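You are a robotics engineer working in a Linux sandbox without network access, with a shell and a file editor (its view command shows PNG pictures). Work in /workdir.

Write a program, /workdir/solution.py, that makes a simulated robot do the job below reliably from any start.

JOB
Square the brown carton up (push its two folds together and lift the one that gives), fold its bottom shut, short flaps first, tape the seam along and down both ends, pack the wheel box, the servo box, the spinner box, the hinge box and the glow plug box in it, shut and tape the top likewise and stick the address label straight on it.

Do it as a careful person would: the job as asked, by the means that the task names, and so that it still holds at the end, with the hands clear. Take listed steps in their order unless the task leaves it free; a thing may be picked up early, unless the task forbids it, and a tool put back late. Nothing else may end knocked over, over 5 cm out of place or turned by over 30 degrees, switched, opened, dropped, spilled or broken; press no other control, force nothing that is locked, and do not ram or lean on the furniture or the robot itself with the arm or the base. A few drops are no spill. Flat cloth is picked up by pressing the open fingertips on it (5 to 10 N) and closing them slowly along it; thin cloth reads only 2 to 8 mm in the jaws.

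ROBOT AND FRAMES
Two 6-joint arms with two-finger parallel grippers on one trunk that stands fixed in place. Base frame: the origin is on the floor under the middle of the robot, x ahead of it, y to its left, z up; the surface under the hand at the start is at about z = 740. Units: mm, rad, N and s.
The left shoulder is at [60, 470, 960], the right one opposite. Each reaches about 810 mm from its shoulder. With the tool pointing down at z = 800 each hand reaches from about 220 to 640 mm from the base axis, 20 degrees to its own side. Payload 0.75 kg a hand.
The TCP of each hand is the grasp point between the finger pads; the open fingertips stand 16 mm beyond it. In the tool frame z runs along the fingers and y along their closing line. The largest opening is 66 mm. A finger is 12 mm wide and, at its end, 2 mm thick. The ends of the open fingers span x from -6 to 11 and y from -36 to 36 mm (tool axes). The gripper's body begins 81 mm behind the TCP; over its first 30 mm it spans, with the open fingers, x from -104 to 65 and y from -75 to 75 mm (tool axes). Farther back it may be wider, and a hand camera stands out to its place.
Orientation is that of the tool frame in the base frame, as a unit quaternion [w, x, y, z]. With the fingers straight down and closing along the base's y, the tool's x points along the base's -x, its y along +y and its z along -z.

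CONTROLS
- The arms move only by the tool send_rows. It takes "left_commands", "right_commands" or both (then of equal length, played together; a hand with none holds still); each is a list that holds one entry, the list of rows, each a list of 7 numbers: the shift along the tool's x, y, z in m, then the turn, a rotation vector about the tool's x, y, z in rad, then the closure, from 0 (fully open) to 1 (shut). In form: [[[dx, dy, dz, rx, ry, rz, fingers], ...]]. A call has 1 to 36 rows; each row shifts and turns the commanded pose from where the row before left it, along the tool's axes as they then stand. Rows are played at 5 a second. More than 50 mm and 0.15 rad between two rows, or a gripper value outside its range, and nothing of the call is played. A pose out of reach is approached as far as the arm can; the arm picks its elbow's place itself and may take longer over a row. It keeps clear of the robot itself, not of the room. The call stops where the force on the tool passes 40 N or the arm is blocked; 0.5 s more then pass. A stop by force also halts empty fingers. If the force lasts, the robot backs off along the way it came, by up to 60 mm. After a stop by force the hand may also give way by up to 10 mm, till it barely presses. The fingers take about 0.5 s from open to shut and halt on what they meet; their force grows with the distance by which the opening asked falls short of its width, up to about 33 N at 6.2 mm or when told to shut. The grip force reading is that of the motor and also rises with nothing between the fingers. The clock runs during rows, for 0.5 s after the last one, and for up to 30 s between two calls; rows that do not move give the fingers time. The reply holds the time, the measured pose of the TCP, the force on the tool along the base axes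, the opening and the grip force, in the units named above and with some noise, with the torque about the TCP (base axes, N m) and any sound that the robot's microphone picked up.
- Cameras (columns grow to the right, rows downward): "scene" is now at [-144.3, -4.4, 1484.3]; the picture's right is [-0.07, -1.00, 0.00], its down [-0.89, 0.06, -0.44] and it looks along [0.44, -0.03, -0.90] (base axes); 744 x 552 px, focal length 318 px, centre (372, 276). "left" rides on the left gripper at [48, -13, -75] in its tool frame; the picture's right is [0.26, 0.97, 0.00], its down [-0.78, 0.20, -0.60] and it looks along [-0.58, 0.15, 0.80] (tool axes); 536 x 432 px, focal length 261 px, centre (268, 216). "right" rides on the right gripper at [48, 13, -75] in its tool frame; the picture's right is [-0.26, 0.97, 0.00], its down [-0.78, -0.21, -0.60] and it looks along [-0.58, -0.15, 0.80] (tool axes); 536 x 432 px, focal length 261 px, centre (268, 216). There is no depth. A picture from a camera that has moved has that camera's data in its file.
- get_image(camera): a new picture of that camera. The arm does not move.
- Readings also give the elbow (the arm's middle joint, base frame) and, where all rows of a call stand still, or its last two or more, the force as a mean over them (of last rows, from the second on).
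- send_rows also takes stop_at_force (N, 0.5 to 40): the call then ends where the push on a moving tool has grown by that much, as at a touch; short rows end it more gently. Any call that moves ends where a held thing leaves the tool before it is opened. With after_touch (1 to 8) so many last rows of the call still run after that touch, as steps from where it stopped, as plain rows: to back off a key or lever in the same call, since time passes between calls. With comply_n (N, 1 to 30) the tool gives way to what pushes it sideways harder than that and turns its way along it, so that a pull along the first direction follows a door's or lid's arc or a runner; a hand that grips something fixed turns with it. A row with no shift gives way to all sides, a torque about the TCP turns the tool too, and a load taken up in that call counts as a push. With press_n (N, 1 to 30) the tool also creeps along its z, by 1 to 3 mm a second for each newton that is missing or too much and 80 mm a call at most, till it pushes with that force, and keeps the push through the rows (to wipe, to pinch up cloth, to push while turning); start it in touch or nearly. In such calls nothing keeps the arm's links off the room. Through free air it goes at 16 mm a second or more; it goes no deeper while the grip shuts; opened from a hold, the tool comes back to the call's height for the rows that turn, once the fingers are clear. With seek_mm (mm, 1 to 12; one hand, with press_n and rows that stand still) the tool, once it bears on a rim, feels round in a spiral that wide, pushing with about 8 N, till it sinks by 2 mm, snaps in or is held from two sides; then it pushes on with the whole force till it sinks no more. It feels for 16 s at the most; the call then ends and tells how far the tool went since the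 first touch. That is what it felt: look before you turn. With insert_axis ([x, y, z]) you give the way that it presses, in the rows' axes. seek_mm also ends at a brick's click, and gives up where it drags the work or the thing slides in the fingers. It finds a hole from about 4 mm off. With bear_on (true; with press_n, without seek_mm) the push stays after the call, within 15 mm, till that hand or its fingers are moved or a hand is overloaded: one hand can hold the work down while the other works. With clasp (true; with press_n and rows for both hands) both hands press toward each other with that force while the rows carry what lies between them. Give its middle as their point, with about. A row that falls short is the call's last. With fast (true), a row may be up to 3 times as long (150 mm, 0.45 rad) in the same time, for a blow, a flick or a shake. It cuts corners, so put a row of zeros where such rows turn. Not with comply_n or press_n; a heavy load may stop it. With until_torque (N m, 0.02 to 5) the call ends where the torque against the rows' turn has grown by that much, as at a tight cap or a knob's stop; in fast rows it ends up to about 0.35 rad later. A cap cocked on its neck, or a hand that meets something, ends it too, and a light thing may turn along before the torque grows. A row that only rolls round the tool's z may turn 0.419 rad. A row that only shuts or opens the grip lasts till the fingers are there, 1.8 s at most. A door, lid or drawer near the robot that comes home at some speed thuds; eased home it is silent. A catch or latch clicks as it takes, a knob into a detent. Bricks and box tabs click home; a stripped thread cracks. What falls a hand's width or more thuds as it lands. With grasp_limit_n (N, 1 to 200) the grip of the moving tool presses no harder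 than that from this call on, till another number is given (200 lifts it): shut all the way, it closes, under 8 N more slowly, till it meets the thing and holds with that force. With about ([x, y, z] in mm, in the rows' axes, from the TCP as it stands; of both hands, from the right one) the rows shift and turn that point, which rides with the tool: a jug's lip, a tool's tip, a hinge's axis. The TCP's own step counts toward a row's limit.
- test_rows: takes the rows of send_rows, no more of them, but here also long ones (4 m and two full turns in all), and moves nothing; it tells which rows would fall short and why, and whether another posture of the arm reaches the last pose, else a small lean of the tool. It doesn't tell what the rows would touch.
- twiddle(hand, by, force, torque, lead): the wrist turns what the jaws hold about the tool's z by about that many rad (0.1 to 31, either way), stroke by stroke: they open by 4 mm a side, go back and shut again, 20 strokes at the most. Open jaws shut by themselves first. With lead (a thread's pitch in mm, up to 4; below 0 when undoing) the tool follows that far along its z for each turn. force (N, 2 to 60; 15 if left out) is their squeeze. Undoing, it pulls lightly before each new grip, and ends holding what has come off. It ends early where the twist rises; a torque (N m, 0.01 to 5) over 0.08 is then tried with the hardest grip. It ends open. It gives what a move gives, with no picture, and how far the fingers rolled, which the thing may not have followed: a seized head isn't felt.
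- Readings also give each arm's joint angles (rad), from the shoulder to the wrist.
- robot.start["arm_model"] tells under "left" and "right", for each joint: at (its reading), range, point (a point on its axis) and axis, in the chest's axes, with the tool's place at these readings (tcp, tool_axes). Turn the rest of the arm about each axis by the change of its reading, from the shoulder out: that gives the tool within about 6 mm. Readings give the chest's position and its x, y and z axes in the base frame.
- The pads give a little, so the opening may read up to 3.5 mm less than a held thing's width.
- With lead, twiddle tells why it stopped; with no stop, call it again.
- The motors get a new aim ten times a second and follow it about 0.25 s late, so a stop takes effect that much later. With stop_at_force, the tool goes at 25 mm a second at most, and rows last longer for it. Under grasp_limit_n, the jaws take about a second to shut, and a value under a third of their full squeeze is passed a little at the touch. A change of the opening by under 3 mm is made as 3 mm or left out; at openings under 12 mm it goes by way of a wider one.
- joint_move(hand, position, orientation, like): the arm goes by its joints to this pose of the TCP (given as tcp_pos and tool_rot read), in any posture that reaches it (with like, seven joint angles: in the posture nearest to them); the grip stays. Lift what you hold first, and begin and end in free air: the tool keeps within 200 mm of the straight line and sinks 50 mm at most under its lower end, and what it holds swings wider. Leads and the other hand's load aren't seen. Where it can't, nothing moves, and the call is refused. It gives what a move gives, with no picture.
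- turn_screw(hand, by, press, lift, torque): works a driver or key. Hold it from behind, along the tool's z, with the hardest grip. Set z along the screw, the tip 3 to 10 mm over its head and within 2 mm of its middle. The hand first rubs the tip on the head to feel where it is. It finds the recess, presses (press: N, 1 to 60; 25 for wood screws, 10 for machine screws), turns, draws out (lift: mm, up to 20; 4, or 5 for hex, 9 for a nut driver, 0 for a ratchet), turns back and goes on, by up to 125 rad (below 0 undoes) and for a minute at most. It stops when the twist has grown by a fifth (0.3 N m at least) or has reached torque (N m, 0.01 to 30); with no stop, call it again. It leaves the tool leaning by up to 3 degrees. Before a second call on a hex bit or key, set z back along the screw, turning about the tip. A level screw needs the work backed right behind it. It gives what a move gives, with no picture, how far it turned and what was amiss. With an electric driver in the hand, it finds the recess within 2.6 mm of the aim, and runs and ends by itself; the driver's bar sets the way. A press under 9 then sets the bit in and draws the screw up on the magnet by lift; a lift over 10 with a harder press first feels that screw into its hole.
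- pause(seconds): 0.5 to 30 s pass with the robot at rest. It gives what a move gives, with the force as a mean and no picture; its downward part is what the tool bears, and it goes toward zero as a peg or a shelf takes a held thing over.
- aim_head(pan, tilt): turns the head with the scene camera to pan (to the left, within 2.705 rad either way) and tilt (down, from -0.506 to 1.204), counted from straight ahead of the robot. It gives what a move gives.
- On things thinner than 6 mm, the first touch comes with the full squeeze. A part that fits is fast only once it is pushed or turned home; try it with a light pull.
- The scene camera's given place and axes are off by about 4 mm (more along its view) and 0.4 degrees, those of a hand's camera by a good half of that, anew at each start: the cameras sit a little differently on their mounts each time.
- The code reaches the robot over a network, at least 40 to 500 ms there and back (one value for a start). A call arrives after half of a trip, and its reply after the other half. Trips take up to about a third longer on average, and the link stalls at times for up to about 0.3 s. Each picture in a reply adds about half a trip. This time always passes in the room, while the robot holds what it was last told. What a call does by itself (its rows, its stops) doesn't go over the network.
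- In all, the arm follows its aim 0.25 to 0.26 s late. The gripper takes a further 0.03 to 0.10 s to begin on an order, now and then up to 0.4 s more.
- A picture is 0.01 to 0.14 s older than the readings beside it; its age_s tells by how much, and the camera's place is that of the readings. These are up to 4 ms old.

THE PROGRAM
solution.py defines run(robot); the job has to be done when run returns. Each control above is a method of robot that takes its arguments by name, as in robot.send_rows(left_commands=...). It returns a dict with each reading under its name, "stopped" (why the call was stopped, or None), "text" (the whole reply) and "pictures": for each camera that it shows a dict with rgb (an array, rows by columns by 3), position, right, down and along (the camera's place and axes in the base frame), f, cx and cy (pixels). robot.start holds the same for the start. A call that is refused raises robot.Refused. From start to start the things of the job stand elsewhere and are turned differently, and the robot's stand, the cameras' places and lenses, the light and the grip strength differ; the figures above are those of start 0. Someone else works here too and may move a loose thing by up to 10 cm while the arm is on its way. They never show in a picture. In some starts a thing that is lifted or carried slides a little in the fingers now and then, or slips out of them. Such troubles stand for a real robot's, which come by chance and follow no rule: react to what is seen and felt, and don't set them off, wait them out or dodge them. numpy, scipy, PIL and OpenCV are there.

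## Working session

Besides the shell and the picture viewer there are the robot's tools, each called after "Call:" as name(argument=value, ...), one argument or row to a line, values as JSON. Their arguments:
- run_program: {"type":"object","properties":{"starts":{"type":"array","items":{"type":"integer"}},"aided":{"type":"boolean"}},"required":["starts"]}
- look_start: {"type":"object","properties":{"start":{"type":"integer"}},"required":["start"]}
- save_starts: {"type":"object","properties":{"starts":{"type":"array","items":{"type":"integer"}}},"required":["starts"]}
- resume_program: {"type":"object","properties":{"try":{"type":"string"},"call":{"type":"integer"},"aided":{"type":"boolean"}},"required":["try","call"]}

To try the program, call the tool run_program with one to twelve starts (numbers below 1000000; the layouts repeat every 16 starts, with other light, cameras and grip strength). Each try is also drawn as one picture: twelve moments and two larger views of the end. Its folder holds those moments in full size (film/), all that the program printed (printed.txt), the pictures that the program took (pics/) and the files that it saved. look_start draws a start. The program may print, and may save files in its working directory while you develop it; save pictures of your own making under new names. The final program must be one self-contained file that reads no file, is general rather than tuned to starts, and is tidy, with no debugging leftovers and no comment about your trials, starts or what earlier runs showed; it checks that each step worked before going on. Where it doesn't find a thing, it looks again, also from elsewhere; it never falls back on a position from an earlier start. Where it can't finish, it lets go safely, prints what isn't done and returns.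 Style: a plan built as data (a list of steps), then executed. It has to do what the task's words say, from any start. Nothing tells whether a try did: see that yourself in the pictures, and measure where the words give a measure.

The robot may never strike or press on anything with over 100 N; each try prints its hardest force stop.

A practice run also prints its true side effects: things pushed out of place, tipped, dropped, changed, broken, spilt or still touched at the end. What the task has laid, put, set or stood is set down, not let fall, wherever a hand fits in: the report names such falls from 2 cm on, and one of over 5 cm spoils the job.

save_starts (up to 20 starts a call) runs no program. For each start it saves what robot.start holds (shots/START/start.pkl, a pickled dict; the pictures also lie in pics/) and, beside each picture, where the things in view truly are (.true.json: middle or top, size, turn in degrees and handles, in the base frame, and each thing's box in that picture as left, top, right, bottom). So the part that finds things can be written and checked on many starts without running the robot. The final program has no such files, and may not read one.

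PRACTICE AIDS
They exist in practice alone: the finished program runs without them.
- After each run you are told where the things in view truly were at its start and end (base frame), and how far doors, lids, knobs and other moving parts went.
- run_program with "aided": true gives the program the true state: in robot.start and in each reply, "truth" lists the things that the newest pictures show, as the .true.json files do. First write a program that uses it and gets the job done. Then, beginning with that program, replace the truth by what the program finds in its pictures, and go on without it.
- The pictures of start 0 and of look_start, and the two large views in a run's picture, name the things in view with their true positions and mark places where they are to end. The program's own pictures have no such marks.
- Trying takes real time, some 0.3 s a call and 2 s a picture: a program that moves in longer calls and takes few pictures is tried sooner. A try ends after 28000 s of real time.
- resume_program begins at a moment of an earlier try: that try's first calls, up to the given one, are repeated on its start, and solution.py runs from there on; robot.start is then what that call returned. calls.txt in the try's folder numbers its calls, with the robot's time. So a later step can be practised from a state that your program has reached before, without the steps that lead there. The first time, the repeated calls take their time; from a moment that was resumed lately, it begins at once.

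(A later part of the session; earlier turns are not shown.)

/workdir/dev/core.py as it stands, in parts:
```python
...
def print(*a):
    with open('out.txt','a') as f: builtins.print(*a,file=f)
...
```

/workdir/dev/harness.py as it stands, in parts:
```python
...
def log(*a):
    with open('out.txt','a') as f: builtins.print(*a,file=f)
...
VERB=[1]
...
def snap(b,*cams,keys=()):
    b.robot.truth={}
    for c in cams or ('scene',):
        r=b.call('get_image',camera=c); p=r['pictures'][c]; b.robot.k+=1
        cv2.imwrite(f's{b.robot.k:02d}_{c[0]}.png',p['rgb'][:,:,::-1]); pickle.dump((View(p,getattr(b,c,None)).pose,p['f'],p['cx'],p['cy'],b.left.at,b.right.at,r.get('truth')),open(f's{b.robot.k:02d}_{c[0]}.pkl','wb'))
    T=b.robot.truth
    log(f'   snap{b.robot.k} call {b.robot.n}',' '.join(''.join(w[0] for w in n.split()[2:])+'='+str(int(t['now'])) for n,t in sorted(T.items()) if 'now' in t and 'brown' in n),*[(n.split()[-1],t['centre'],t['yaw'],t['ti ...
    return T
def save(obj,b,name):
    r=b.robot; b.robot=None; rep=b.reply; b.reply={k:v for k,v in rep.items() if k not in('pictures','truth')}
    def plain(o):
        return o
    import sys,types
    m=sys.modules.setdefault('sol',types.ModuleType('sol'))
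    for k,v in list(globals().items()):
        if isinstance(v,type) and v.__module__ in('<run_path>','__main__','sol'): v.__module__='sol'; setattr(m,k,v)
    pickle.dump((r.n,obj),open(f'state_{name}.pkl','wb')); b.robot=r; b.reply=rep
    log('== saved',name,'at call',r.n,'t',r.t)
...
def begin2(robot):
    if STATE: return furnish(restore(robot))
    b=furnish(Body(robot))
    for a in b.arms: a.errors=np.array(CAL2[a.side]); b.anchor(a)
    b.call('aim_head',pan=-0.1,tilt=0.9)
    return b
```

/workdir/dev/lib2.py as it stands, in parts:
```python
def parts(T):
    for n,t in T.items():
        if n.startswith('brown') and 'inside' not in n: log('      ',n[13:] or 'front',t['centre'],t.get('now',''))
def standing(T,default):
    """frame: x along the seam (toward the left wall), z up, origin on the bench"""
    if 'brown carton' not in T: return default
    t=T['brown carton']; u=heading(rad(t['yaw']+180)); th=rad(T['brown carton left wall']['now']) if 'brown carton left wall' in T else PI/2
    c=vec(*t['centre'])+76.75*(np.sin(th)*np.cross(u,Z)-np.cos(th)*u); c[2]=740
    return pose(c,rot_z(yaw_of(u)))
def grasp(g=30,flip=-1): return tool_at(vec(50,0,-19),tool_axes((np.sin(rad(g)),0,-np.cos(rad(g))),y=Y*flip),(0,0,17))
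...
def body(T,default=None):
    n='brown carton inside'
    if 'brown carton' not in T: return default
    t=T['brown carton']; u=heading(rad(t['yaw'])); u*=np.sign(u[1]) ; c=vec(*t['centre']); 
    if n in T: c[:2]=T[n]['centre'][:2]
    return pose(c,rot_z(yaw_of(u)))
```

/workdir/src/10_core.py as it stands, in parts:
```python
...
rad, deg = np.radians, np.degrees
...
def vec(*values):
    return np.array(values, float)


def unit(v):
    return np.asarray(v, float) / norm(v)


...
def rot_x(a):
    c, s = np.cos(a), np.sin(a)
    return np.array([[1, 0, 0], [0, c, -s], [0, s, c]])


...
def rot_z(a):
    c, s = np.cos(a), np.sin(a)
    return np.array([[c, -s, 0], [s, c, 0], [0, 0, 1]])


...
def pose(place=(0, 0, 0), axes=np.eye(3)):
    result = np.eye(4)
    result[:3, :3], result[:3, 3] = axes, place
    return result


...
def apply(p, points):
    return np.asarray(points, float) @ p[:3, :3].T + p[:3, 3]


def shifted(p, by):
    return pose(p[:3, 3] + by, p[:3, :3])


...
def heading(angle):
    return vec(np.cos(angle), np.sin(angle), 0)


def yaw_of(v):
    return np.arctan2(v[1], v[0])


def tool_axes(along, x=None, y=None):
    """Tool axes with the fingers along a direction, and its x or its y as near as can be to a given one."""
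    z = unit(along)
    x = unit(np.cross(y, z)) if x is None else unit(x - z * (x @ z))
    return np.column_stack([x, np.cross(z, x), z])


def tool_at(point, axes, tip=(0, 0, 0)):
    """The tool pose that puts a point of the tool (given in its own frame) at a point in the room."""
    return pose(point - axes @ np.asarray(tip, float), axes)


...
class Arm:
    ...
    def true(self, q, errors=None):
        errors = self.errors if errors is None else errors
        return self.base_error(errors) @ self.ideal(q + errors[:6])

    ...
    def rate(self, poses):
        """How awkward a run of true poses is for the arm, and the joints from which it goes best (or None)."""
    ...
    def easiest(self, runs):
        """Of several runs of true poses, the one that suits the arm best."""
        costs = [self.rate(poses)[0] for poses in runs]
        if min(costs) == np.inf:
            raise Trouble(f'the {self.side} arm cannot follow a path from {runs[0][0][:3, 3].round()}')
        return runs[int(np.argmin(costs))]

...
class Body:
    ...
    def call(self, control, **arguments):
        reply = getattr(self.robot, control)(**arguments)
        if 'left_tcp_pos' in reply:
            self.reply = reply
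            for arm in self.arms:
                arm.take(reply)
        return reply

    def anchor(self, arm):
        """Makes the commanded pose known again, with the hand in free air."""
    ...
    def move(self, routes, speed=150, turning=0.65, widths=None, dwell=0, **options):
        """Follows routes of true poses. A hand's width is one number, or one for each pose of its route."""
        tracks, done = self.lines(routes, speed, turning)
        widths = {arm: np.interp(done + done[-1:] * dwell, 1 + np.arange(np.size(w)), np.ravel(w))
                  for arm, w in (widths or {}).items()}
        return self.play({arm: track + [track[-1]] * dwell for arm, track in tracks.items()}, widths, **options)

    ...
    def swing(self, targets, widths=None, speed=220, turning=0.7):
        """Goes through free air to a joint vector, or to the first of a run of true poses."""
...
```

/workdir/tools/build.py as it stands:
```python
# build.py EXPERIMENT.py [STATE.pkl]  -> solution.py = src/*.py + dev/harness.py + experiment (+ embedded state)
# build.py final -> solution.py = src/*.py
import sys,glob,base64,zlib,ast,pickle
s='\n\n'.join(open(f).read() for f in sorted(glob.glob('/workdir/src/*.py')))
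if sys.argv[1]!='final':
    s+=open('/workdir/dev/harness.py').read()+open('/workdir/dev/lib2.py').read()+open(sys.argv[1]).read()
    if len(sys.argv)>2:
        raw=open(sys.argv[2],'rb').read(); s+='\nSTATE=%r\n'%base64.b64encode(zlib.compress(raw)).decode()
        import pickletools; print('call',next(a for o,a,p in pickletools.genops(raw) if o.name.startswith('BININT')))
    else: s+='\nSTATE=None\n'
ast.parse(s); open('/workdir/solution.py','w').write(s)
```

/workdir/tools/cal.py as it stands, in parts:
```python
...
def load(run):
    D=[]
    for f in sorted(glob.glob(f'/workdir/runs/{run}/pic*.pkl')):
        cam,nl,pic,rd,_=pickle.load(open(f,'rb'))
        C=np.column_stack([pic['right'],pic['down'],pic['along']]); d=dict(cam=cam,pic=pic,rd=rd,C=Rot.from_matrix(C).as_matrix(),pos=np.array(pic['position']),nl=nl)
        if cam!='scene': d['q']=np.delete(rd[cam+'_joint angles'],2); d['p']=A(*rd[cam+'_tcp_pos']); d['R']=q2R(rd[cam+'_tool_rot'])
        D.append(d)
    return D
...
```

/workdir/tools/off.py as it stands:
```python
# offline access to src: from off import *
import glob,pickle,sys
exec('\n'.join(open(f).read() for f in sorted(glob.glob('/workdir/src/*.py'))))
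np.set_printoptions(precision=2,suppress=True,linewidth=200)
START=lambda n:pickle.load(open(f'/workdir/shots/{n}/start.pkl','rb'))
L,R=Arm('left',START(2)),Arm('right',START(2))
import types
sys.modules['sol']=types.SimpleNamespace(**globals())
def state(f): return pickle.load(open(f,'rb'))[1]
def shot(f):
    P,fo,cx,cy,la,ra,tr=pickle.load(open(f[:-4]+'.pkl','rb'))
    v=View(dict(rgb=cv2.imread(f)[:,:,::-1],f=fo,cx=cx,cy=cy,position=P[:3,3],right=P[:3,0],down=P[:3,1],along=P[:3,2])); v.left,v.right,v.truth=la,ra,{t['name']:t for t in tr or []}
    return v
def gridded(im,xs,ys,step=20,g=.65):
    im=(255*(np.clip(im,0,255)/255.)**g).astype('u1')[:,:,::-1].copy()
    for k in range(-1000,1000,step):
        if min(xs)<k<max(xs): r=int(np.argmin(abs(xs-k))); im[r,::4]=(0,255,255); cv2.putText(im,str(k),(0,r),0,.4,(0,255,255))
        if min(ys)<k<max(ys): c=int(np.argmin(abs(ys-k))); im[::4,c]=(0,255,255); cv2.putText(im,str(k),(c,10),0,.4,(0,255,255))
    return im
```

View /workdir/v/a.png

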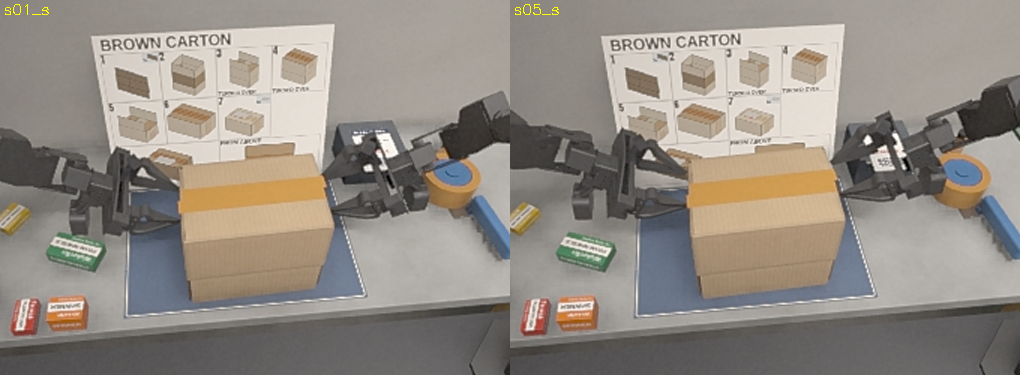

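View /workdir/v/b.png

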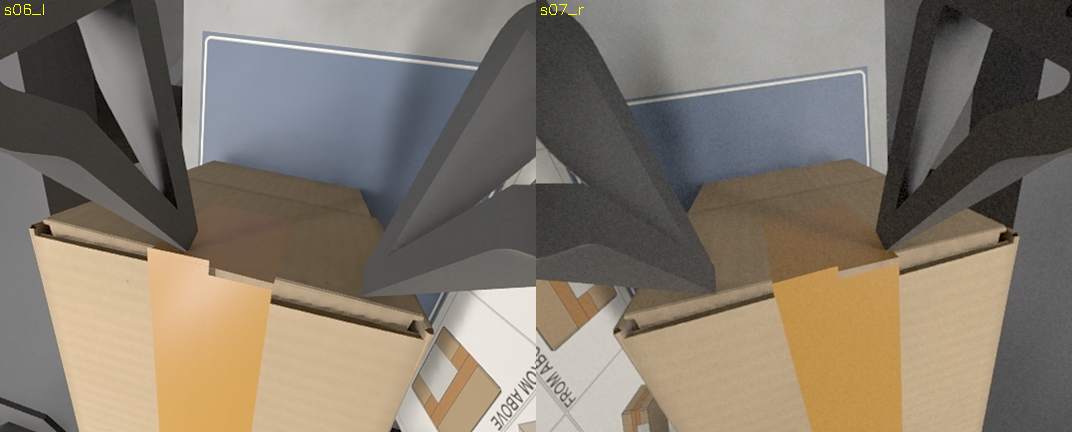

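```bash
cd /workdir; cat > dev/e25.py <<'E'
def cradle(arm,C,z,tilt,press,flip=1,which=1,turn=0):
    """open fingers astride a vertical corner"""
    s=-arm.sign; corner=vec(s*113.5,s*which*78.5,z); out=rot_z(rad(turn))@unit(vec(s,s*which,0)); t=rad(tilt)
    ax=tool_axes(-out*np.cos(t)-Z*np.sin(t),x=flip*(Z*np.cos(t)-out*np.sin(t)))
    return C@tool_at(corner-out*(33+press),ax,(2.5,0,17))
def experiment(robot):
    b=begin2(robot); L,R=b.arms; VERB[0]=0
    P={a:a.goal for a in b.arms}
    def go(h,out=0,see=True,v=30):
        b.move({a:shifted(P[a],vec(-10,-a.sign*out,h)) for a in b.arms},speed=v,dwell=2)
        if see: snap(b)
    go(0,25,0); go(-45,25,0,80); VERB[0]=1; go(-45,0); go(-15,0); go(-45,0,0); VERB[0]=0; go(-45,25,0); go(60,60,0,120); T=snap(b)
    C=body(T,pose((370,-97,866),rot_z(rad(92)))); log(C[:3,3],deg(yaw_of(C[:3,0])))
    b.obstacles['carton']=(C@pose((0,0,-36)),vec(114,80,91))
    runs=lambda a,w:[[cradle(a,C,z,25,p,f,w) for z,p in((20,-60),(10,-10),(10,10),(50,10))] for f in(1,-1)]
    w=min((1,-1),key=lambda w:sum(min(a.rate(r)[0] for r in runs(a,w)) for a in b.arms)); log('which',w)
    Q={a:a.easiest(runs(a,w)) for a in b.arms}
    b.swing(Q,widths={L:66,R:66}); b.move({a:Q[a][1] for a in b.arms},speed=80); VERB[0]=1
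    b.move({a:Q[a][2] for a in b.arms},speed=30,dwell=2); snap(b)
    b.move({a:Q[a][3] for a in b.arms},speed=30,dwell=2); snap(b); b.call('pause',seconds=3); snap(b)
    b.move({a:Q[a][2] for a in b.arms},speed=30,dwell=2)
E
python3 tools/build.py dev/e25.py runs/049_start2/state_clasp.pkl && python3 tools/dry.py; head -3 runs/049_start2/calls.txt; tail -3 runs/049_start2/calls.txt
```

```text
call 157
   2s 7 l[370.  48. 896.] r[ 370. -246.  896.] 
   4s 5 l[370.  48. 851.] r[ 370. -246.  851.] 
   6s 7 l[370.  23. 851.] r[ 370. -221.  851.] 
   8s 7 l[370.  23. 881.] r[ 370. -221.  881.] 
  10s 7 l[370.  23. 851.] r[ 370. -221.  851.] 
  12s 7 l[370.  48. 851.] r[ 370. -246.  851.] 
  14s 7 l[370.  83. 956.] r[ 370. -281.  956.] 
[370. -97. 866.] 92.0
which 1
  17s 10 l[256.  43. 891.] r[ 484. -237.  891.] {'lq5': 0.0, 'rslack': 0.2, 'lplat': -5.37, 'rleaf': 16.92, 'rfeed': 11.63}
  18s 4 l[292.   9. 881.] r[ 448. -203.  881.] {'lplat': -10.33, 'rleaf': 18.86, 'rfeed': 4.13}
  20s 6 l[307.  -4. 881.] r[ 433. -190.  881.] {'lplat': -3.54, 'rfeed': 7.55}
  23s 9 l[307.  -4. 921.] r[ 433. -190.  921.] {'lplat': 4.02, 'rfeed': 15.13}
  25s 9 l[307.  -4. 881.] r[ 433. -190.  881.] {'lplat': 2.38, 'rfeed': 13.46}
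1 0.8 s joint_move
2 1.8 s joint_move
3 3.1 s aim_head
167 324.1 s get_image
168 324.5 s get_image
169 324.8 s get_image
```

```bash
cd /workdir; sed -i 's/cradle(a,C,z,25,p,f,w) for z,p in((20,-60),(10,-10),(10,10),(50,10))/cradle(a,C,z,33,p,f,w) for z,p in((30,-60),(20,-10),(20,10),(55,10))/' dev/e25.py; python3 tools/build.py dev/e25.py runs/049_start2/state_clasp.pkl && python3 tools/dry.py | tail -5
```

```text
call 157
  17s 8 l[256.  43. 903.] r[ 484. -237.  903.] {'lq5': 0.06}
  18s 4 l[293.   9. 893.] r[ 447. -203.  893.] {'lplat': 14.5}
  20s 6 l[308.  -5. 893.] r[ 432. -189.  893.] {'lplat': 14.5}
  22s 8 l[308.  -5. 928.] r[ 432. -189.  928.] 
  25s 8 l[308.  -5. 893.] r[ 432. -189.  893.] {'lplat': 17.62}
```

Call:
resume_program(
  try="049_start2",
  call=157,
  aided=true,
)

```text
start 2: the program ran to its end; ended at 333 s after 10 calls; force stops 0; side effects: none; picture: runs/051_start2/film.png
truly, at the start (base frame, mm): brown carton middle [420.0, -10.0, 742.0], turned -90.0 degrees; wheel box middle [407.0, 209.0, 753.0], turned 68.0 degrees; brown carton inside top [375.0, -10.0, 818.0], turned -90.0 degrees; servo box middle [318.0, 365.0, 755.0], turned -176.0 degrees; spinner box middle [278.0, 212.0, 760.0], turned 89.0 degrees; hinge box middle [498.0, 342.0, 750.0], turned -34.0 degrees; glow plug box middle [283.0, 283.0, 751.0], turned 179.0 degrees; address label middle [555.0, -375.0, 815.0], turned -90.0 degrees; brown carton front bottom flap middle [331.0, -10.0, 742.0], turned to 0.0 degrees (shut 90.0, open 0.0); brown carton left bottom flap middle [335.0, 25.0, 748.0], turned to 0.0 degrees (shut 90.0, open 0.0); brown carton back bottom flap middle [331.0, -160.0, 751.0], turned to 0.0 degrees (shut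 90.0, open 0.0); brown carton left wall middle [420.0, 25.0, 748.0], turned to 2.0 degrees (shut 90.0, open 0.0); brown carton back wall middle [420.0, -160.0, 751.0], turned to 178.0 degrees (shut 90.0, open 0.0); brown carton left top flap middle [505.0, 25.0, 748.0], turned to 0.0 degrees (shut 90.0, open 0.0); brown carton front top flap middle [509.0, -10.0, 742.0], turned to 0.0 degrees (shut 90.0, open 0.0); brown carton back top flap middle [509.0, -160.0, 751.0], turned to 0.0 degrees (shut 90.0, open 0.0)
truly, at the end (base frame, mm): brown carton middle [293.0, -98.0, 866.0], turned -88.0 degrees; wheel box middle [407.0, 212.0, 753.0], turned 68.0 degrees; brown carton inside top [370.0, -95.0, 911.0], turned -88.0 degrees; servo box middle [318.0, 365.0, 755.0], turned -176.0 degrees; spinner box middle [278.0, 212.0, 760.0], turned 89.0 degrees; hinge box middle [498.0, 342.0, 750.0], turned -34.0 degrees; glow plug box middle [283.0, 283.0, 751.0], turned 179.0 degrees; address label middle [555.0, -375.0, 815.0], turned -90.0 degrees; brown carton right wall middle [375.0, -210.0, 866.0], turned to 87.7 degrees (shut 90.0, open 0.0); brown carton left wall middle [366.0, 14.0, 866.0], turned to 87.7 degrees (shut 90.0, open 0.0); brown carton right bottom flap middle [375.0, -172.0, 912.0], turned to 92.3 degrees (shut 90.0, open 0.0); brown carton left bottom flap middle [366.0, -24.0, 908.0], turned to 98.6 degrees (shut 90.0, open 0.0); brown carton right top flap middle [375.0, -210.0, 782.0], turned to -0.0 degrees (shut 90.0, open 0.0); brown carton back bottom flap middle [409.0, -99.0, 917.0], turned to 90.3 degrees (shut 90.0, open 0.0); brown carton front bottom flap middle [332.0, -97.0, 917.0], turned to 90.4 degrees (shut 90.0, open 0.0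); brown carton left top flap middle [366.0, 14.0, 782.0], turned to -0.0 degrees (shut 90.0, open 0.0)
truly, parts that move: brown carton front bottom flap turns from 90 (shut) to 0 (open) degrees: 0 at the start, 0 to 90.5 on the way, 90.4 at the end; brown carton left bottom flap turns from 90 (shut) to 0 (open) degrees: 0 at the start, 0 to 98.8 on the way, 98.6 at the end; brown carton back bottom flap turns from 90 (shut) to 0 (open) degrees: 0 at the start, 0 to 90.4 on the way, 90.3 at the end; brown carton left wall turns from 90 (shut) to 0 (open) degrees: 2 at the start, 2 to 87.7 on the way, 87.7 at the end; brown carton back wall turns from 90 (shut) to 0 (open) degrees: 178 at the start, 92.3 to 178 on the way, 92.3 at the end; brown carton left top flap turns from 90 (shut) to 0 (open) degrees: 0 at the start, 0 to 0 on the way, -0 at the end; brown carton front top flap turns from 90 (shut) to 0 (open) degrees: 0 at the start, 0 to 1.8 on the way, 0.8 at the end; brown carton back top flap turns from 90 (shut) to 0 (open) degrees: 0 at the start, 0 to 1.1 on the way, 0.8 at the end
```

```bash
cd /workdir; tools/show 220,130,560,380 4 1
```

```text
160 323s l goal [370. 23. 851.] err [ 4.6 10.1 -6.9] 1.2 F [-6.7 20.2 2.2] w 66.1 g 0.0 
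160 323s r goal [ 370. -221. 851.] err [ 5.3 -11.3 -2.6] 1.5 F [ -4.7 -18. 2.7] w 65.8 g 0.1 
 snap1 call 161 bbf=90 btf=0 bw=92 fbf=90 lbf=98 ltf=0 lw=87 rbf=92 ('carton', [293.0, -99.0, 866.0], -88.0, 90)
162 326s l goal [370. 23. 881.] err [ 6.6 10.4 -13.8] 1.7 F [-0.7 17.6 -4.9] w 66.1 g 0.1 
162 326s r goal [ 370. -221. 881.] err [ 6.5 -11.2 -5.1] 2.2 F [ 0.6 -17.8 -5.2] w 65.8 g 0.0 
 snap2 call 163 bbf=90 bw=92 fbf=90 lbf=98 ltf=0 lw=87 rbf=92 rw=87 ('carton', [293.0, -99.0, 867.0], -88.0, 90)
164 328s l goal [370. 23. 851.] err [ 7.2 10.9 -7.6] 1.1 F [ 0.7 13.6 2.9] w 66.1 g 0.1 
164 328s r goal [ 370. -221. 851.] err [ 3.9 -10.3 -5.4] 1.3 F [ -3.8 -17.3 2. ] w 65.8 g 0.1 
 snap3 call 167 bbf=90 bw=92 fbf=90 lbf=98 ltf=0 lw=87 rbf=92 rw=87 ('carton', [293.0, -98.0, 866.0], -88.0, 90)
Traceback (most recent call last):
 File "solution.py", line 562, in run
 try: experiment(Spy(robot))
 ~~~~~~~~~~^^^^^^^^^^^^
 File "solution.py", line 629, in experiment
 C=body(T,pose((370,-97,866),rot_z(rad(92)))); log(C[:3,3],deg(yaw_of(C[:3,0])))
 File "solution.py", line 615, in body
 if n in T: c[:2]=T[n]['centre'][:2]
 ~~~~^^^^^^^^^^
KeyError: 'centre'
```

View /workdir/v/a.png

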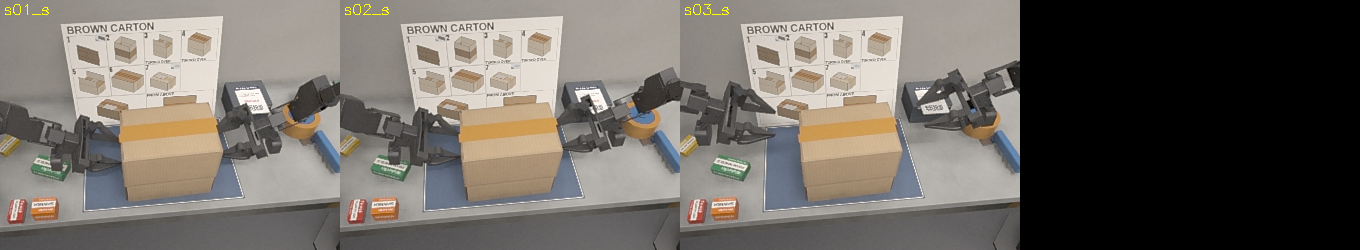

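```bash
cd /workdir; sed -i "s/c\[:2\]=T\[n\]\['centre'\]\[:2\]/c[:2]=T[n]['top'][:2]/" dev/lib2.py; sed -i 's/go(0,25,0); go(-45,25,0,80).*go(60,60,0,120)/go(0,25,0); go(60,60,0,120)/' dev/e25.py; python3 tools/build.py dev/e25.py runs/049_start2/state_clasp.pkl; python3 - <<'E'
import json
for t in json.load(open('/workdir/shots/2/pics/000_scene.true.json'))['things']:
    print({k:v for k,v in t.items() if k!='box'})
E
```

```text
call 157
{'name': 'brown carton', 'centre': [420.0, -10.0, 742.0], 'size': [220.0, 101.0, 4.0], 'yaw': -90.0, 'tilt': 0, 'foot_top_z': [740.0, 743.0]}
{'name': 'wheel box', 'centre': [407.0, 209.0, 753.0], 'size': [92.0, 50.0, 26.0], 'yaw': 68.0, 'tilt': 0, 'foot_top_z': [740.0, 766.0]}
{'name': 'brown carton inside', 'top': [375.0, -10.0, 818.0], 'size': [208.0, 138.0], 'yaw': -90.0}
{'name': 'servo box', 'centre': [318.0, 365.0, 755.0], 'size': [62.0, 45.0, 30.0], 'yaw': -176.0, 'tilt': 0, 'foot_top_z': [740.0, 770.0]}
{'name': 'spinner box', 'centre': [278.0, 212.0, 760.0], 'size': [56.0, 42.0, 40.0], 'yaw': 89.0, 'tilt': 0, 'foot_top_z': [740.0, 780.0]}
{'name': 'hinge box', 'centre': [498.0, 342.0, 750.0], 'size': [58.0, 40.0, 20.0], 'yaw': -34.0, 'tilt': 0, 'foot_top_z': [740.0, 760.0]}
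{'name': 'glow plug box', 'centre': [283.0, 283.0, 751.0], 'size': [56.0, 36.0, 22.0], 'yaw': 179.0, 'tilt': 0, 'foot_top_z': [740.0, 762.0]}
{'name': 'address label', 'centre': [555.0, -375.0, 815.0], 'size': [76.0, 114.0, 0.0], 'yaw': -90.0, 'tilt': 0, 'foot_top_z': [814.0, 816.0]}
{'name': 'brown carton front bottom flap', 'centre': [331.0, -10.0, 742.0], 'handles': [[301.0, 26.0, 742.0]], 'moves': 'turns', 'axis': [0.0, 1.0, 0.0], 'pivot': [369.0, -10.0, 742.0], 'now': 0.0, 'shut_open': [90.0, 0.0]}
{'name': 'brown carton left bottom flap', 'centre': [335.0, 25.0, 748.0], 'handles': [[305.0, 1.0, 749.0]], 'moves': 'turns', 'axis': [0.0, -1.0, 0.03], 'pivot': [373.0, 25.0, 748.0], 'now': 0.0, 'shut_open': [90.0, 0.0]}
{'name': 'brown carton back bottom flap', 'centre': [331.0, -160.0, 751.0], 'handles': [[301.0, -196.0, 751.0]], 'moves': 'turns', 'axis': [0.0, -1.0, 0.0], 'pivot': [369.0, -160.0, 751.0], 'now': 0.0, 'shut_open': [90.0, 0.0]}
{'name': 'brown carton left wall', 'centre': [420.0, 25.0, 748.0], 'moves': 'turns', 'axis': [-1.0, 0.0, 0.0], 'pivot': [420.0, -50.0, 749.0], 'now': 2.0, 'shut_open': [90.0, 0.0]}
{'name': 'brown carton back wall', 'centre': [420.0, -160.0, 751.0], 'moves': 'turns', 'axis': [-1.0, 0.0, 0.0], 'pivot': [420.0, -270.0, 749.0], 'now': 178.0, 'shut_open': [90.0, 0.0]}
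{'name': 'brown carton left top flap', 'centre': [505.0, 25.0, 748.0], 'handles': [[535.0, 25.0, 748.0]], 'moves': 'turns', 'axis': [0.0, 1.0, -0.03], 'pivot': [467.0, 25.0, 748.0], 'now': 0.0, 'shut_open': [90.0, 0.0]}
{'name': 'brown carton front top flap', 'centre': [509.0, -10.0, 742.0], 'handles': [[539.0, -10.0, 742.0]], 'moves': 'turns', 'axis': [0.0, -1.0, 0.0], 'pivot': [471.0, -10.0, 742.0], 'now': 0.0, 'shut_open': [90.0, 0.0]}
{'name': 'brown carton back top flap', 'centre': [509.0, -160.0, 751.0], 'handles': [[539.0, -160.0, 751.0]], 'moves': 'turns', 'axis': [0.0, 1.0, 0.0], 'pivot': [471.0, -160.0, 751.0], 'now': 0.0, 'shut_open': [90.0, 0.0]}
```

Call:
resume_program(
  try="049_start2",
  call=157,
  aided=true,
)

```text
start 2: the program ran to its end; ended at 338 s after 12 calls; force stops 0; side effects: sc carton is still touched; sc carton right is still touched; sc carton left is still touched; picture: runs/052_start2/film.png
truly, at the start (base frame, mm): brown carton middle [420.0, -10.0, 742.0], turned -90.0 degrees; wheel box middle [407.0, 209.0, 753.0], turned 68.0 degrees; brown carton inside top [375.0, -10.0, 818.0], turned -90.0 degrees; servo box middle [318.0, 365.0, 755.0], turned -176.0 degrees; spinner box middle [278.0, 212.0, 760.0], turned 89.0 degrees; hinge box middle [498.0, 342.0, 750.0], turned -34.0 degrees; glow plug box middle [283.0, 283.0, 751.0], turned 179.0 degrees; address label middle [555.0, -375.0, 815.0], turned -90.0 degrees; brown carton front bottom flap middle [331.0, -10.0, 742.0], turned to 0.0 degrees (shut 90.0, open 0.0); brown carton left bottom flap middle [335.0, 25.0, 748.0], turned to 0.0 degrees (shut 90.0, open 0.0); brown carton back bottom flap middle [331.0, -160.0, 751.0],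 turned to 0.0 degrees (shut 90.0, open 0.0); brown carton left wall middle [420.0, 25.0, 748.0], turned to 2.0 degrees (shut 90.0, open 0.0); brown carton back wall middle [420.0, -160.0, 751.0], turned to 178.0 degrees (shut 90.0, open 0.0); brown carton left top flap middle [505.0, 25.0, 748.0], turned to 0.0 degrees (shut 90.0, open 0.0); brown carton front top flap middle [509.0, -10.0, 742.0], turned to 0.0 degrees (shut 90.0, open 0.0); brown carton back top flap middle [509.0, -160.0, 751.0], turned to 0.0 degrees (shut 90.0, open 0.0)
truly, at the end (base frame, mm): brown carton middle [298.0, -99.0, 866.0], turned -91.0 degrees; wheel box middle [407.0, 212.0, 753.0], turned 68.0 degrees; brown carton inside top [374.0, -101.0, 911.0], turned -91.0 degrees; servo box middle [318.0, 365.0, 755.0], turned -176.0 degrees; spinner box middle [278.0, 212.0, 760.0], turned 89.0 degrees; hinge box middle [498.0, 342.0, 750.0], turned -34.0 degrees; glow plug box middle [283.0, 283.0, 751.0], turned 179.0 degrees; address label middle [555.0, -375.0, 815.0], turned -90.0 degrees; brown carton left wall middle [377.0, 8.0, 866.0], turned to 87.8 degrees (shut 90.0, open 0.0); brown carton right wall middle [372.0, -215.0, 866.0], turned to 87.8 degrees (shut 90.0, open 0.0); brown carton left bottom flap middle [375.0, -29.0, 907.0], turned to 98.6 degrees (shut 90.0, open 0.0); brown carton right bottom flap middle [374.0, -177.0, 912.0], turned to 92.3 degrees (shut 90.0, open 0.0); brown carton back wall middle [451.0, -108.0, 866.0], turned to 92.2 degrees (shut 90.0, open 0.0); brown carton front bottom flap middle [336.0, -100.0, 917.0], turned to 90.4 degrees (shut 90.0, open 0.0); brown carton back bottom flap middle [413.0, -107.0, 917.0], turned to 90.3 degrees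 (shut 90.0, open 0.0); brown carton left top flap middle [377.0, 8.0, 782.0], turned to -0.0 degrees (shut 90.0, open 0.0)
truly, parts that move: brown carton front bottom flap turns from 90 (shut) to 0 (open) degrees: 0 at the start, 0 to 90.5 on the way, 90.4 at the end; brown carton left bottom flap turns from 90 (shut) to 0 (open) degrees: 0 at the start, 0 to 98.8 on the way, 98.6 at the end; brown carton back bottom flap turns from 90 (shut) to 0 (open) degrees: 0 at the start, 0 to 90.4 on the way, 90.3 at the end; brown carton left wall turns from 90 (shut) to 0 (open) degrees: 2 at the start, 2 to 87.8 on the way, 87.8 at the end; brown carton back wall turns from 90 (shut) to 0 (open) degrees: 178 at the start, 92.2 to 178 on the way, 92.2 at the end; brown carton left top flap turns from 90 (shut) to 0 (open) degrees: 0 at the start, 0 to 0 on the way, -0 at the end; brown carton front top flap turns from 90 (shut) to 0 (open) degrees: 0 at the start, -0.6 to 1.8 on the way, -0.5 at the end; brown carton back top flap turns from 90 (shut) to 0 (open) degrees: 0 at the start, 0 to 1.1 on the way, 0.8 at the end
```

```bash
cd /workdir; tools/show 220,130,560,380 4 1
```

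```text
 snap1 call 160 bbf=90 bw=92 fbf=90 ftf=0 lbf=98 ltf=0 lw=87 rbf=92 ('carton', [293.0, -99.0, 866.0], -88.0, 90)
[370. -96. 866.] 92.00000000000001
which 1
163 328s l goal [308. -4. 893.] err [-2.3 4.7 -3.9] 0.8 F [-12.6 26.2 9.4] w 66.1 g 0.1 
163 328s r goal [ 432. -188. 893.] err [ 12.3 -19. -2.2] 2.1 F [ 19.3 -13.4 -0.5] w 66.1 g 1.3 
 snap2 call 164 bbf=90 bw=92 fbf=90 lbf=98 ltf=0 lw=87 rbf=92 rw=87 ('carton', [297.0, -98.0, 866.0], -91.0, 90)
165 331s l goal [308. -4. 928.] err [ -1.7 4.7 -17.8] 2.3 F [-7.8 14.9 -5. ] w 66.1 g 0.1 
165 331s r goal [ 432. -188. 928.] err [ 12.1 -18.6 -4.3] 2.0 F [ 6.6 -15.2 -3.1] w 66.1 g 0.8 
 snap3 call 166 bbf=90 bw=92 fbf=90 lbf=98 ltf=0 lw=87 rbf=92 rw=87 ('carton', [298.0, -99.0, 889.0], -91.0, 87)
 snap4 call 168 bbf=90 btf=0 bw=92 fbf=90 lbf=98 ltf=0 lw=87 rbf=92 rw=87 ('carton', [299.0, -100.0, 892.0], -91.0, 88)
169 338s l goal [308. -4. 893.] err [-0.9 3.8 -3.8] 1.0 F [-8.6 17.1 8.5] w 66.1 g 0.4 
169 338s r goal [ 432. -188. 893.] err [ 11.6 -19.9 -2.5] 2.1 F [ 9.2 -14.3 6.9] w 66.1 g 1.2 
```

View /workdir/v/a.png

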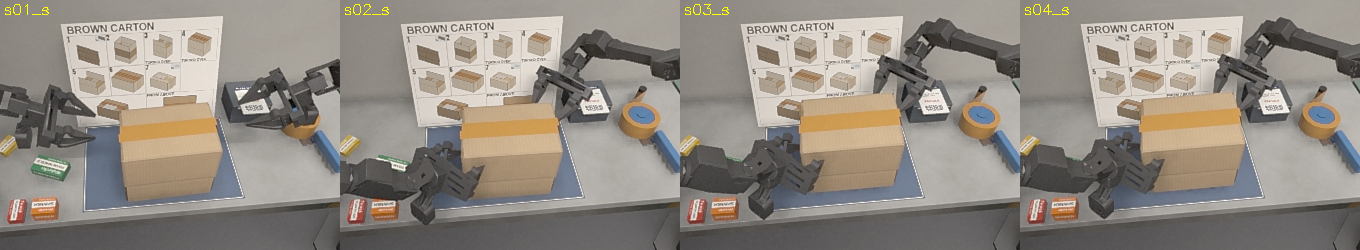

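```bash
cd /workdir
cat > tools/lay.py <<'E'
from off import *
import json
MAT={0:(365,-185),1:(415,-85),2:(415,-85),11:(415,-85),13:(415,-85),3:(465,-35),4:(415,-135),5:(365,-135),6:(465,-185),7:(415,-35),9:(415,-35),8:(365,-35),10:(515,-135),12:(515,-85),14:(515,15),15:(465,15)}
def things(n):
    T={}
    for c in ('scene','left','right'):
        T.update({t['name']:t for t in json.load(open(f'/workdir/shots/{n}/pics/000_{c}.true.json'))['things']})
    return T
if __name__=='__main__':
    im=np.full((4*330,4*480,3),255,'u1')
    for n in range(16):
        T=things(n); m=MAT[n]; o=vec((n%4)*480,(n//4)*330)
        px=lambda p:(o+np.stack([(600-p[...,1])*.38,(900-p[...,0])*.38],-1)).astype('i4')
        def rect(c,yaw,s,col,th=-1):
            P=apply(pose((*c[:2],0),rot_z(rad(yaw))),np.array([(1,1,0),(1,-1,0),(-1,-1,0),(-1,1,0)])*vec(*s[:2],0)/2)
            cv2.fillPoly(im,[px(P)],col) if th<0 else cv2.polylines(im,[px(P)],True,col,th)
        rect(m,0,(290,420),(230,200,170)); rect((m[0]+166,m[1]-290),0,(118,120),(90,90,90)); rect((m[0]+150,m[1]+20),0,(10,420),(0,0,0)); rect((140,0),0,(76,1200),(150,150,150))
        t=T['brown carton']; rect(vec(*t['centre'])+75*heading(rad(t['yaw'])),t['yaw'],(370,252),(80,140,200))
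        for k,col in dict(wheel=(0,150,0),servo=(255,0,0),spinner=(0,100,255),hinge=(0,200,200),glow=(0,0,200)).items():
            for nm,t in T.items():
                if nm.startswith(k): rect(t['centre'],t['yaw'],t['size'],col)
        for nm,t in T.items():
            if 'label' in nm: rect(t['centre'],t['yaw'],t['size'],(255,255,255))
            if 'gun' in nm: rect(t['centre'],t['yaw'],t['size'],(200,0,200),1)
        for s in(1,-1): cv2.circle(im,tuple(px(vec(60,470*s))),int(590*.38),(200,200,200),1) if 0 else cv2.polylines(im,[px(vec(60,470*s)+590*np.stack([np.cos(np.linspace(0,1.5,30)),-s*np.sin(np.linspace(0,1.5,30))],-1))],False,(150,150,150))
        cv2.putText(im,f'{n} {m}',tuple((o+(10,25)).astype(int)),0,.6,(0,0,0),2)
        print(n,m,[ (k,t['centre'][:2],t['yaw']) for k,t in T.items() if k=='brown carton' or 'gun' in k or 'label' in k],[k for k in T if 'brown' not in k and 'box' not in k and 'label' not in k])
    cv2.imwrite('/workdir/v/a.png',im)
E
cd tools; python3 lay.py
```

```text
0 (365, -185) [('brown carton', [302.0, -146.0], -88.0), ('address label', [481.0, -459.0], -98.0)] ['carton leaflet']
1 (415, -85) [('brown carton', [390.0, -51.0], -84.0), ('address label', [580.0, -358.0], -95.0)] ['carton leaflet']
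2 (415, -85) [('brown carton', [420.0, -10.0], -90.0), ('address label', [555.0, -375.0], -90.0)] []
3 (465, -35) [('brown carton', [470.0, 40.0], -90.0), ('address label', [605.0, -325.0], -90.0)] []
4 (415, -135) [('brown carton', [433.0, -78.0], -78.0), ('address label', [528.0, -418.0], -77.0)] []
5 (365, -135) [('brown carton', [363.0, -101.0], -84.0), ('address label', [497.0, -424.0], -90.0)] []
6 (465, -185) [('brown carton', [406.0, -128.0], -71.0), ('address label', [645.0, -468.0], -93.0)] ['carton leaflet']
7 (415, -35) [('brown carton', [420.0, 40.0], -90.0), ('address label', [555.0, -325.0], -90.0)] []
8 (365, -35) [('brown carton', [355.0, 26.0], -74.0), ('address label', [477.0, -310.0], -92.0)] []
9 (415, -35) [('brown carton', [376.0, 44.0], -91.0), ('address label', [553.0, -310.0], -89.0)] []
10 (515, -135) [('brown carton', [516.0, -38.0], -87.0), ('address label', [607.0, -408.0], -101.0)] []
11 (415, -85) [('brown carton', [420.0, -10.0], -90.0), ('address label', [555.0, -375.0], -90.0)] ['carton leaflet']
12 (515, -85) [('brown carton', [473.0, 3.0], -93.0), ('address label', [671.0, -352.0], -91.0)] []Traceback (most recent call last):
  File "/workdir/tools/lay.py", line 18, in <module>
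    t=T['brown carton']; rect(vec(*t['centre'])+75*heading(rad(t['yaw'])),t['yaw'],(370,252),(80,140,200))
      ~^^^^^^^^^^^^^^^^
KeyError: 'brown carton'
```

View /workdir/v/a.png

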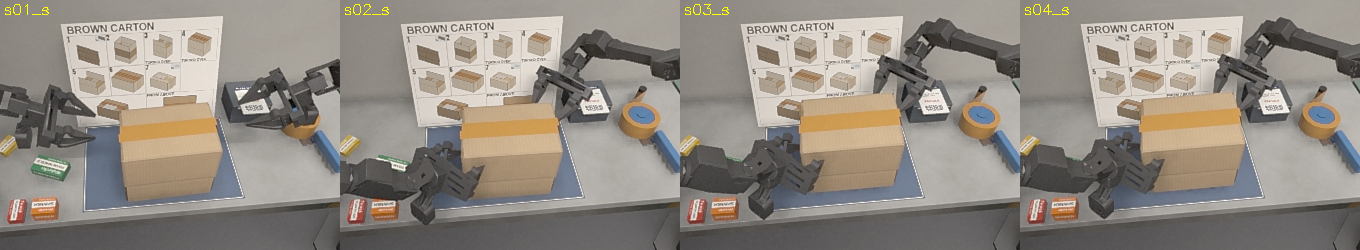

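```bash
cd /workdir/tools; python3 - <<'E'
s=open('lay.py').read()
s=s.replace("    return T\n","    if 'brown carton' not in T:\n        i=T['brown carton inside']; T['brown carton']=dict(centre=list(vec(*i['top'])+45*heading(rad(i['yaw']+90))),yaw=i['yaw'])\n    return T\n")
open('lay.py','w').write(s)
E
python3 lay.py | tail -3; python3 -c "
import cv2; im=cv2.imread('/workdir/v/a.png'); cv2.imwrite('/workdir/v/a.png',cv2.resize(im,None,fx=.75,fy=.75,interpolation=cv2.INTER_AREA))"
```

```text
13 (415, -85) [('address label', [555.0, -375.0], -90.0), ('blue tape gun', [454.0, -518.0], 5.0), ('label feeder', [581.0, -375.0], -90.0), ('brown carton', [np.float64(420.0), np.float64(-10.0)], -90.0)] ['blue tape gun', 'round cowl', 'speed controller']
14 (515, 15) [('brown carton', [450.0, 114.0], -76.0), ('address label', [654.0, -303.0], -93.0)] []
15 (465, 15) [('brown carton', [470.0, 90.0], -90.0), ('address label', [605.0, -275.0], -90.0)] []
```

View /workdir/v/a.png

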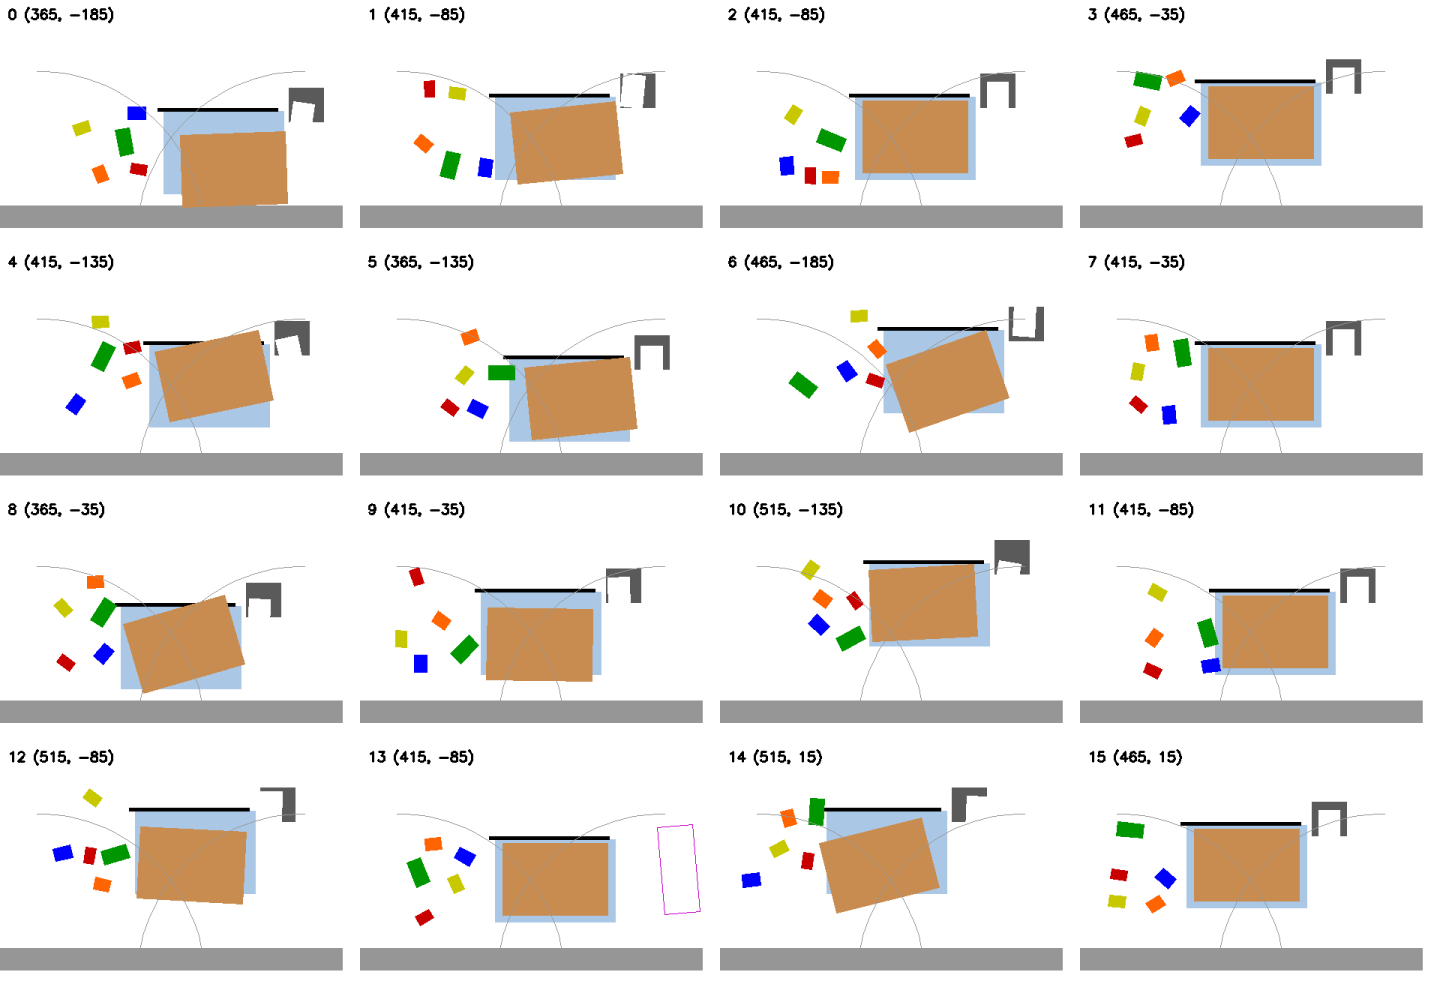

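```bash
cd /workdir; cat >> dev/lib2.py <<'E'
DIAG=np.arctan2(78.5,113.5)
def cradle(arm,D,tilt,press,w=1):
    """D: frame at the grip height, x along the diagonal toward the left hand"""
    s=-arm.sign; t=rad(tilt); out=s*X
    ax=tool_axes(-out*np.cos(t)-Z*np.sin(t),x=Z*np.cos(t)-out*np.sin(t))
    lead=np.interp(tilt,(-10,10),(-6,11))
    return D@tool_at(out*(138-30.6-press)+w*s*12.4*Y,ax,(lead,0,17))
E
cat > dev/e26.py <<'E'
def experiment(robot):
    b=begin2(robot); L,R=b.arms; VERB[0]=0
    b.anchor(R)
    C0=pose((380,-99,845),rot_z(rad(135)-DIAG)); K=vec(380,-10,815); az=100
    b.obstacles['carton']=(pose((380,-99,830),rot_z(rad(135))),vec(114,80,91))
    def path(d):
        def C(k,roll,h):
            p=C0[:3,3]+k*(K-C0[:3,3]); p[2]=740+h
            return pose(p,rot_z(rad(az))@rot_x(rad(roll*d)))
        keys=[(0,0,112,33,-45),(0,0,108,33,-8),(0,0,108,33,10),(.1,0,170,25,10),(.2,20,200,20,10),(.3,50,205,12,10),(.4,90,205,0,10),(.5,130,205,-12,10),(.7,160,200,-22,10),(.9,180,160,-28,10),(1,180,100,-33,10),(1,180,76,-33,10),(1,180,76,-33,-12)]
        P={a:[cradle(a,C(*k[:3]),*k[3:]) for k in keys] for a in b.arms}
        for a in b.arms: P[a][0]=shifted(P[a][0],40*Z); P[a].append(shifted(P[a][-1],-70*P[a][-1][:3,2]))
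        return P
    costs={d:[a.rate(path(d)[a])[0] for a in b.arms] for d in(1,-1)}; log(costs)
    P=path(min(costs,key=lambda d:sum(costs[d])))
    b.swing(P,widths={L:66,R:66}); VERB[0]=1
    for i,j,v in((1,2,100),(2,3,30),(3,5,100),(5,7,120),(7,10,120),(10,11,100),(11,12,40),(12,13,30),(13,14,80)):
        b.move({a:P[a][i:j] for a in b.arms},speed=v); T=snap(b)
    parts(T); log(T.get('brown carton inside'))
    save(b,b,'up')
E
python3 tools/build.py dev/e26.py runs/047_start2/state_taped.pkl && python3 tools/dry.py; python3 - <<'E'
import numpy as np
# check sign of lateral offset: corner (113.5,-78.5); fingertips on end wall and on long wall
a=np.arctan2(78.5,113.5); R=np.array([[np.cos(-a),-np.sin(-a)],[np.sin(-a),np.cos(-a)]])
for lat in (12.4,-12.4):
    print(lat,[ (R@np.array([138-30.6,lat+k*33])).round(1) for k in(1,-1)])
E
```

```text
call 153
{1: [np.float64(13.710396895992064), np.float64(18.480202017244743)], -1: [np.float64(13.930353918980055), np.float64(11.880005730861019)]}
   6s 26 l[338.  69. 892.] r[ 422. -267.  892.] 
   7s 3 l[344.  32. 848.] r[ 416. -230.  848.] {'rfeed': 16.87}
   8s 3 l[347.  15. 848.] r[ 413. -213.  848.] {'rfeed': 16.96}
  10s 6 l[350.  32. 932.] r[ 413. -194.  940.] 
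  13s 11 l[363.  50. 933.] r[ 402. -176.  957.] 
  17s 14 l[372.  97. 903.] r[ 388. -135.  903.] 
  18s 3 l[372. 105. 844.] r[ 388. -125.  844.] 
  19s 3 l[372. 105. 820.] r[ 388. -125.  820.] 
  21s 4 l[368. 127. 820.] r[ 392. -147.  820.] 
  23s 5 l[358. 185. 858.] r[ 402. -205.  858.] 
None
save up
12.4 [array([114.2, -23.8]), array([ 76.6, -78. ])]
-12.4 [array([100. , -44.2]), array([ 62.5, -98.4])]
```

Call:
resume_program(
  try="047_start2",
  call=153,
  aided=true,
)

```text
start 2: the program ran to its end; ended at 334 s after 20 calls; force stops 0; side effects: none; picture: runs/053_start2/film.png
truly, at the start (base frame, mm): brown carton middle [420.0, -10.0, 742.0], turned -90.0 degrees; wheel box middle [407.0, 209.0, 753.0], turned 68.0 degrees; brown carton inside top [375.0, -10.0, 818.0], turned -90.0 degrees; servo box middle [318.0, 365.0, 755.0], turned -176.0 degrees; spinner box middle [278.0, 212.0, 760.0], turned 89.0 degrees; hinge box middle [498.0, 342.0, 750.0], turned -34.0 degrees; glow plug box middle [283.0, 283.0, 751.0], turned 179.0 degrees; address label middle [555.0, -375.0, 815.0], turned -90.0 degrees; brown carton front bottom flap middle [331.0, -10.0, 742.0], turned to 0.0 degrees (shut 90.0, open 0.0); brown carton left bottom flap middle [335.0, 25.0, 748.0], turned to 0.0 degrees (shut 90.0, open 0.0); brown carton back bottom flap middle [331.0, -160.0, 751.0], turned to 0.0 degrees (shut 90.0, open 0.0); brown carton left wall middle [420.0, 25.0, 748.0], turned to 2.0 degrees (shut 90.0, open 0.0); brown carton back wall middle [420.0, -160.0, 751.0], turned to 178.0 degrees (shut 90.0, open 0.0); brown carton left top flap middle [505.0, 25.0, 748.0], turned to 0.0 degrees (shut 90.0, open 0.0); brown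 carton front top flap middle [509.0, -10.0, 742.0], turned to 0.0 degrees (shut 90.0, open 0.0); brown carton back top flap middle [509.0, -160.0, 751.0], turned to 0.0 degrees (shut 90.0, open 0.0)
truly, at the end (base frame, mm): brown carton middle [454.0, -44.0, 792.0], turned -119.0 degrees; wheel box middle [407.0, 212.0, 753.0], turned 68.0 degrees; brown carton inside top [386.0, -8.0, 748.0], turned -119.0 degrees; servo box middle [318.0, 365.0, 755.0], turned -176.0 degrees; spinner box middle [278.0, 212.0, 760.0], turned 89.0 degrees; glow plug box middle [283.0, 283.0, 751.0], turned 179.0 degrees; address label middle [555.0, -375.0, 815.0], turned -90.0 degrees; brown carton right top flap middle [332.0, -109.0, 877.0], turned to -0.0 degrees (shut 90.0, open 0.0); brown carton left top flap middle [438.0, 88.0, 877.0], turned to -0.0 degrees (shut 90.0, open 0.0); brown carton right wall middle [331.0, -109.0, 792.0], turned to 87.6 degrees (shut 90.0, open 0.0); brown carton left wall middle [438.0, 88.0, 792.0], turned to 87.6 degrees (shut 90.0, open 0.0); brown carton back top flap middle [316.0, 23.0, 881.0], turned to 0.6 degrees (shut 90.0, open 0.0); brown carton front top flap middle [453.0, -44.0, 881.0], turned to 0.7 degrees (shut 90.0, open 0.0); brown carton right bottom flap middle [348.0, -74.0, 746.0], turned to 91.0 degrees (shut 90.0, open 0.0); brown carton back wall middle [316.0, 24.0, 792.0], turned to 92.4 degrees (shut 90.0, open 0.0); brown carton left bottom flap middle [421.0, 54.0, 749.0], turned to 95.8 degrees (shut 90.0, open 0.0)
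truly, parts that move: brown carton front bottom flap turns from 90 (shut) to 0 (open) degrees: 0 at the start, 0 to 90.5 on the way, 90.4 at the end; brown carton left bottom flap turns from 90 (shut) to 0 (open) degrees: 0 at the start, 0 to 98.8 on the way, 95.8 at the end; brown carton back bottom flap turns from 90 (shut) to 0 (open) degrees: 0 at the start, 0 to 90.4 on the way, 90.3 at the end; brown carton left wall turns from 90 (shut) to 0 (open) degrees: 2 at the start, 2 to 87.7 on the way, 87.6 at the end; brown carton back wall turns from 90 (shut) to 0 (open) degrees: 178 at the start, 92.3 to 178 on the way, 92.4 at the end; brown carton left top flap turns from 90 (shut) to 0 (open) degrees: 0 at the start, 0 to 0 on the way, -0 at the end; brown carton front top flap turns from 90 (shut) to 0 (open) degrees: 0 at the start, 0 to 1.8 on the way, 0.7 at the end; brown carton back top flap turns from 90 (shut) to 0 (open) degrees: 0 at the start, 0 to 1.1 on the way, 0.6 at the end
```

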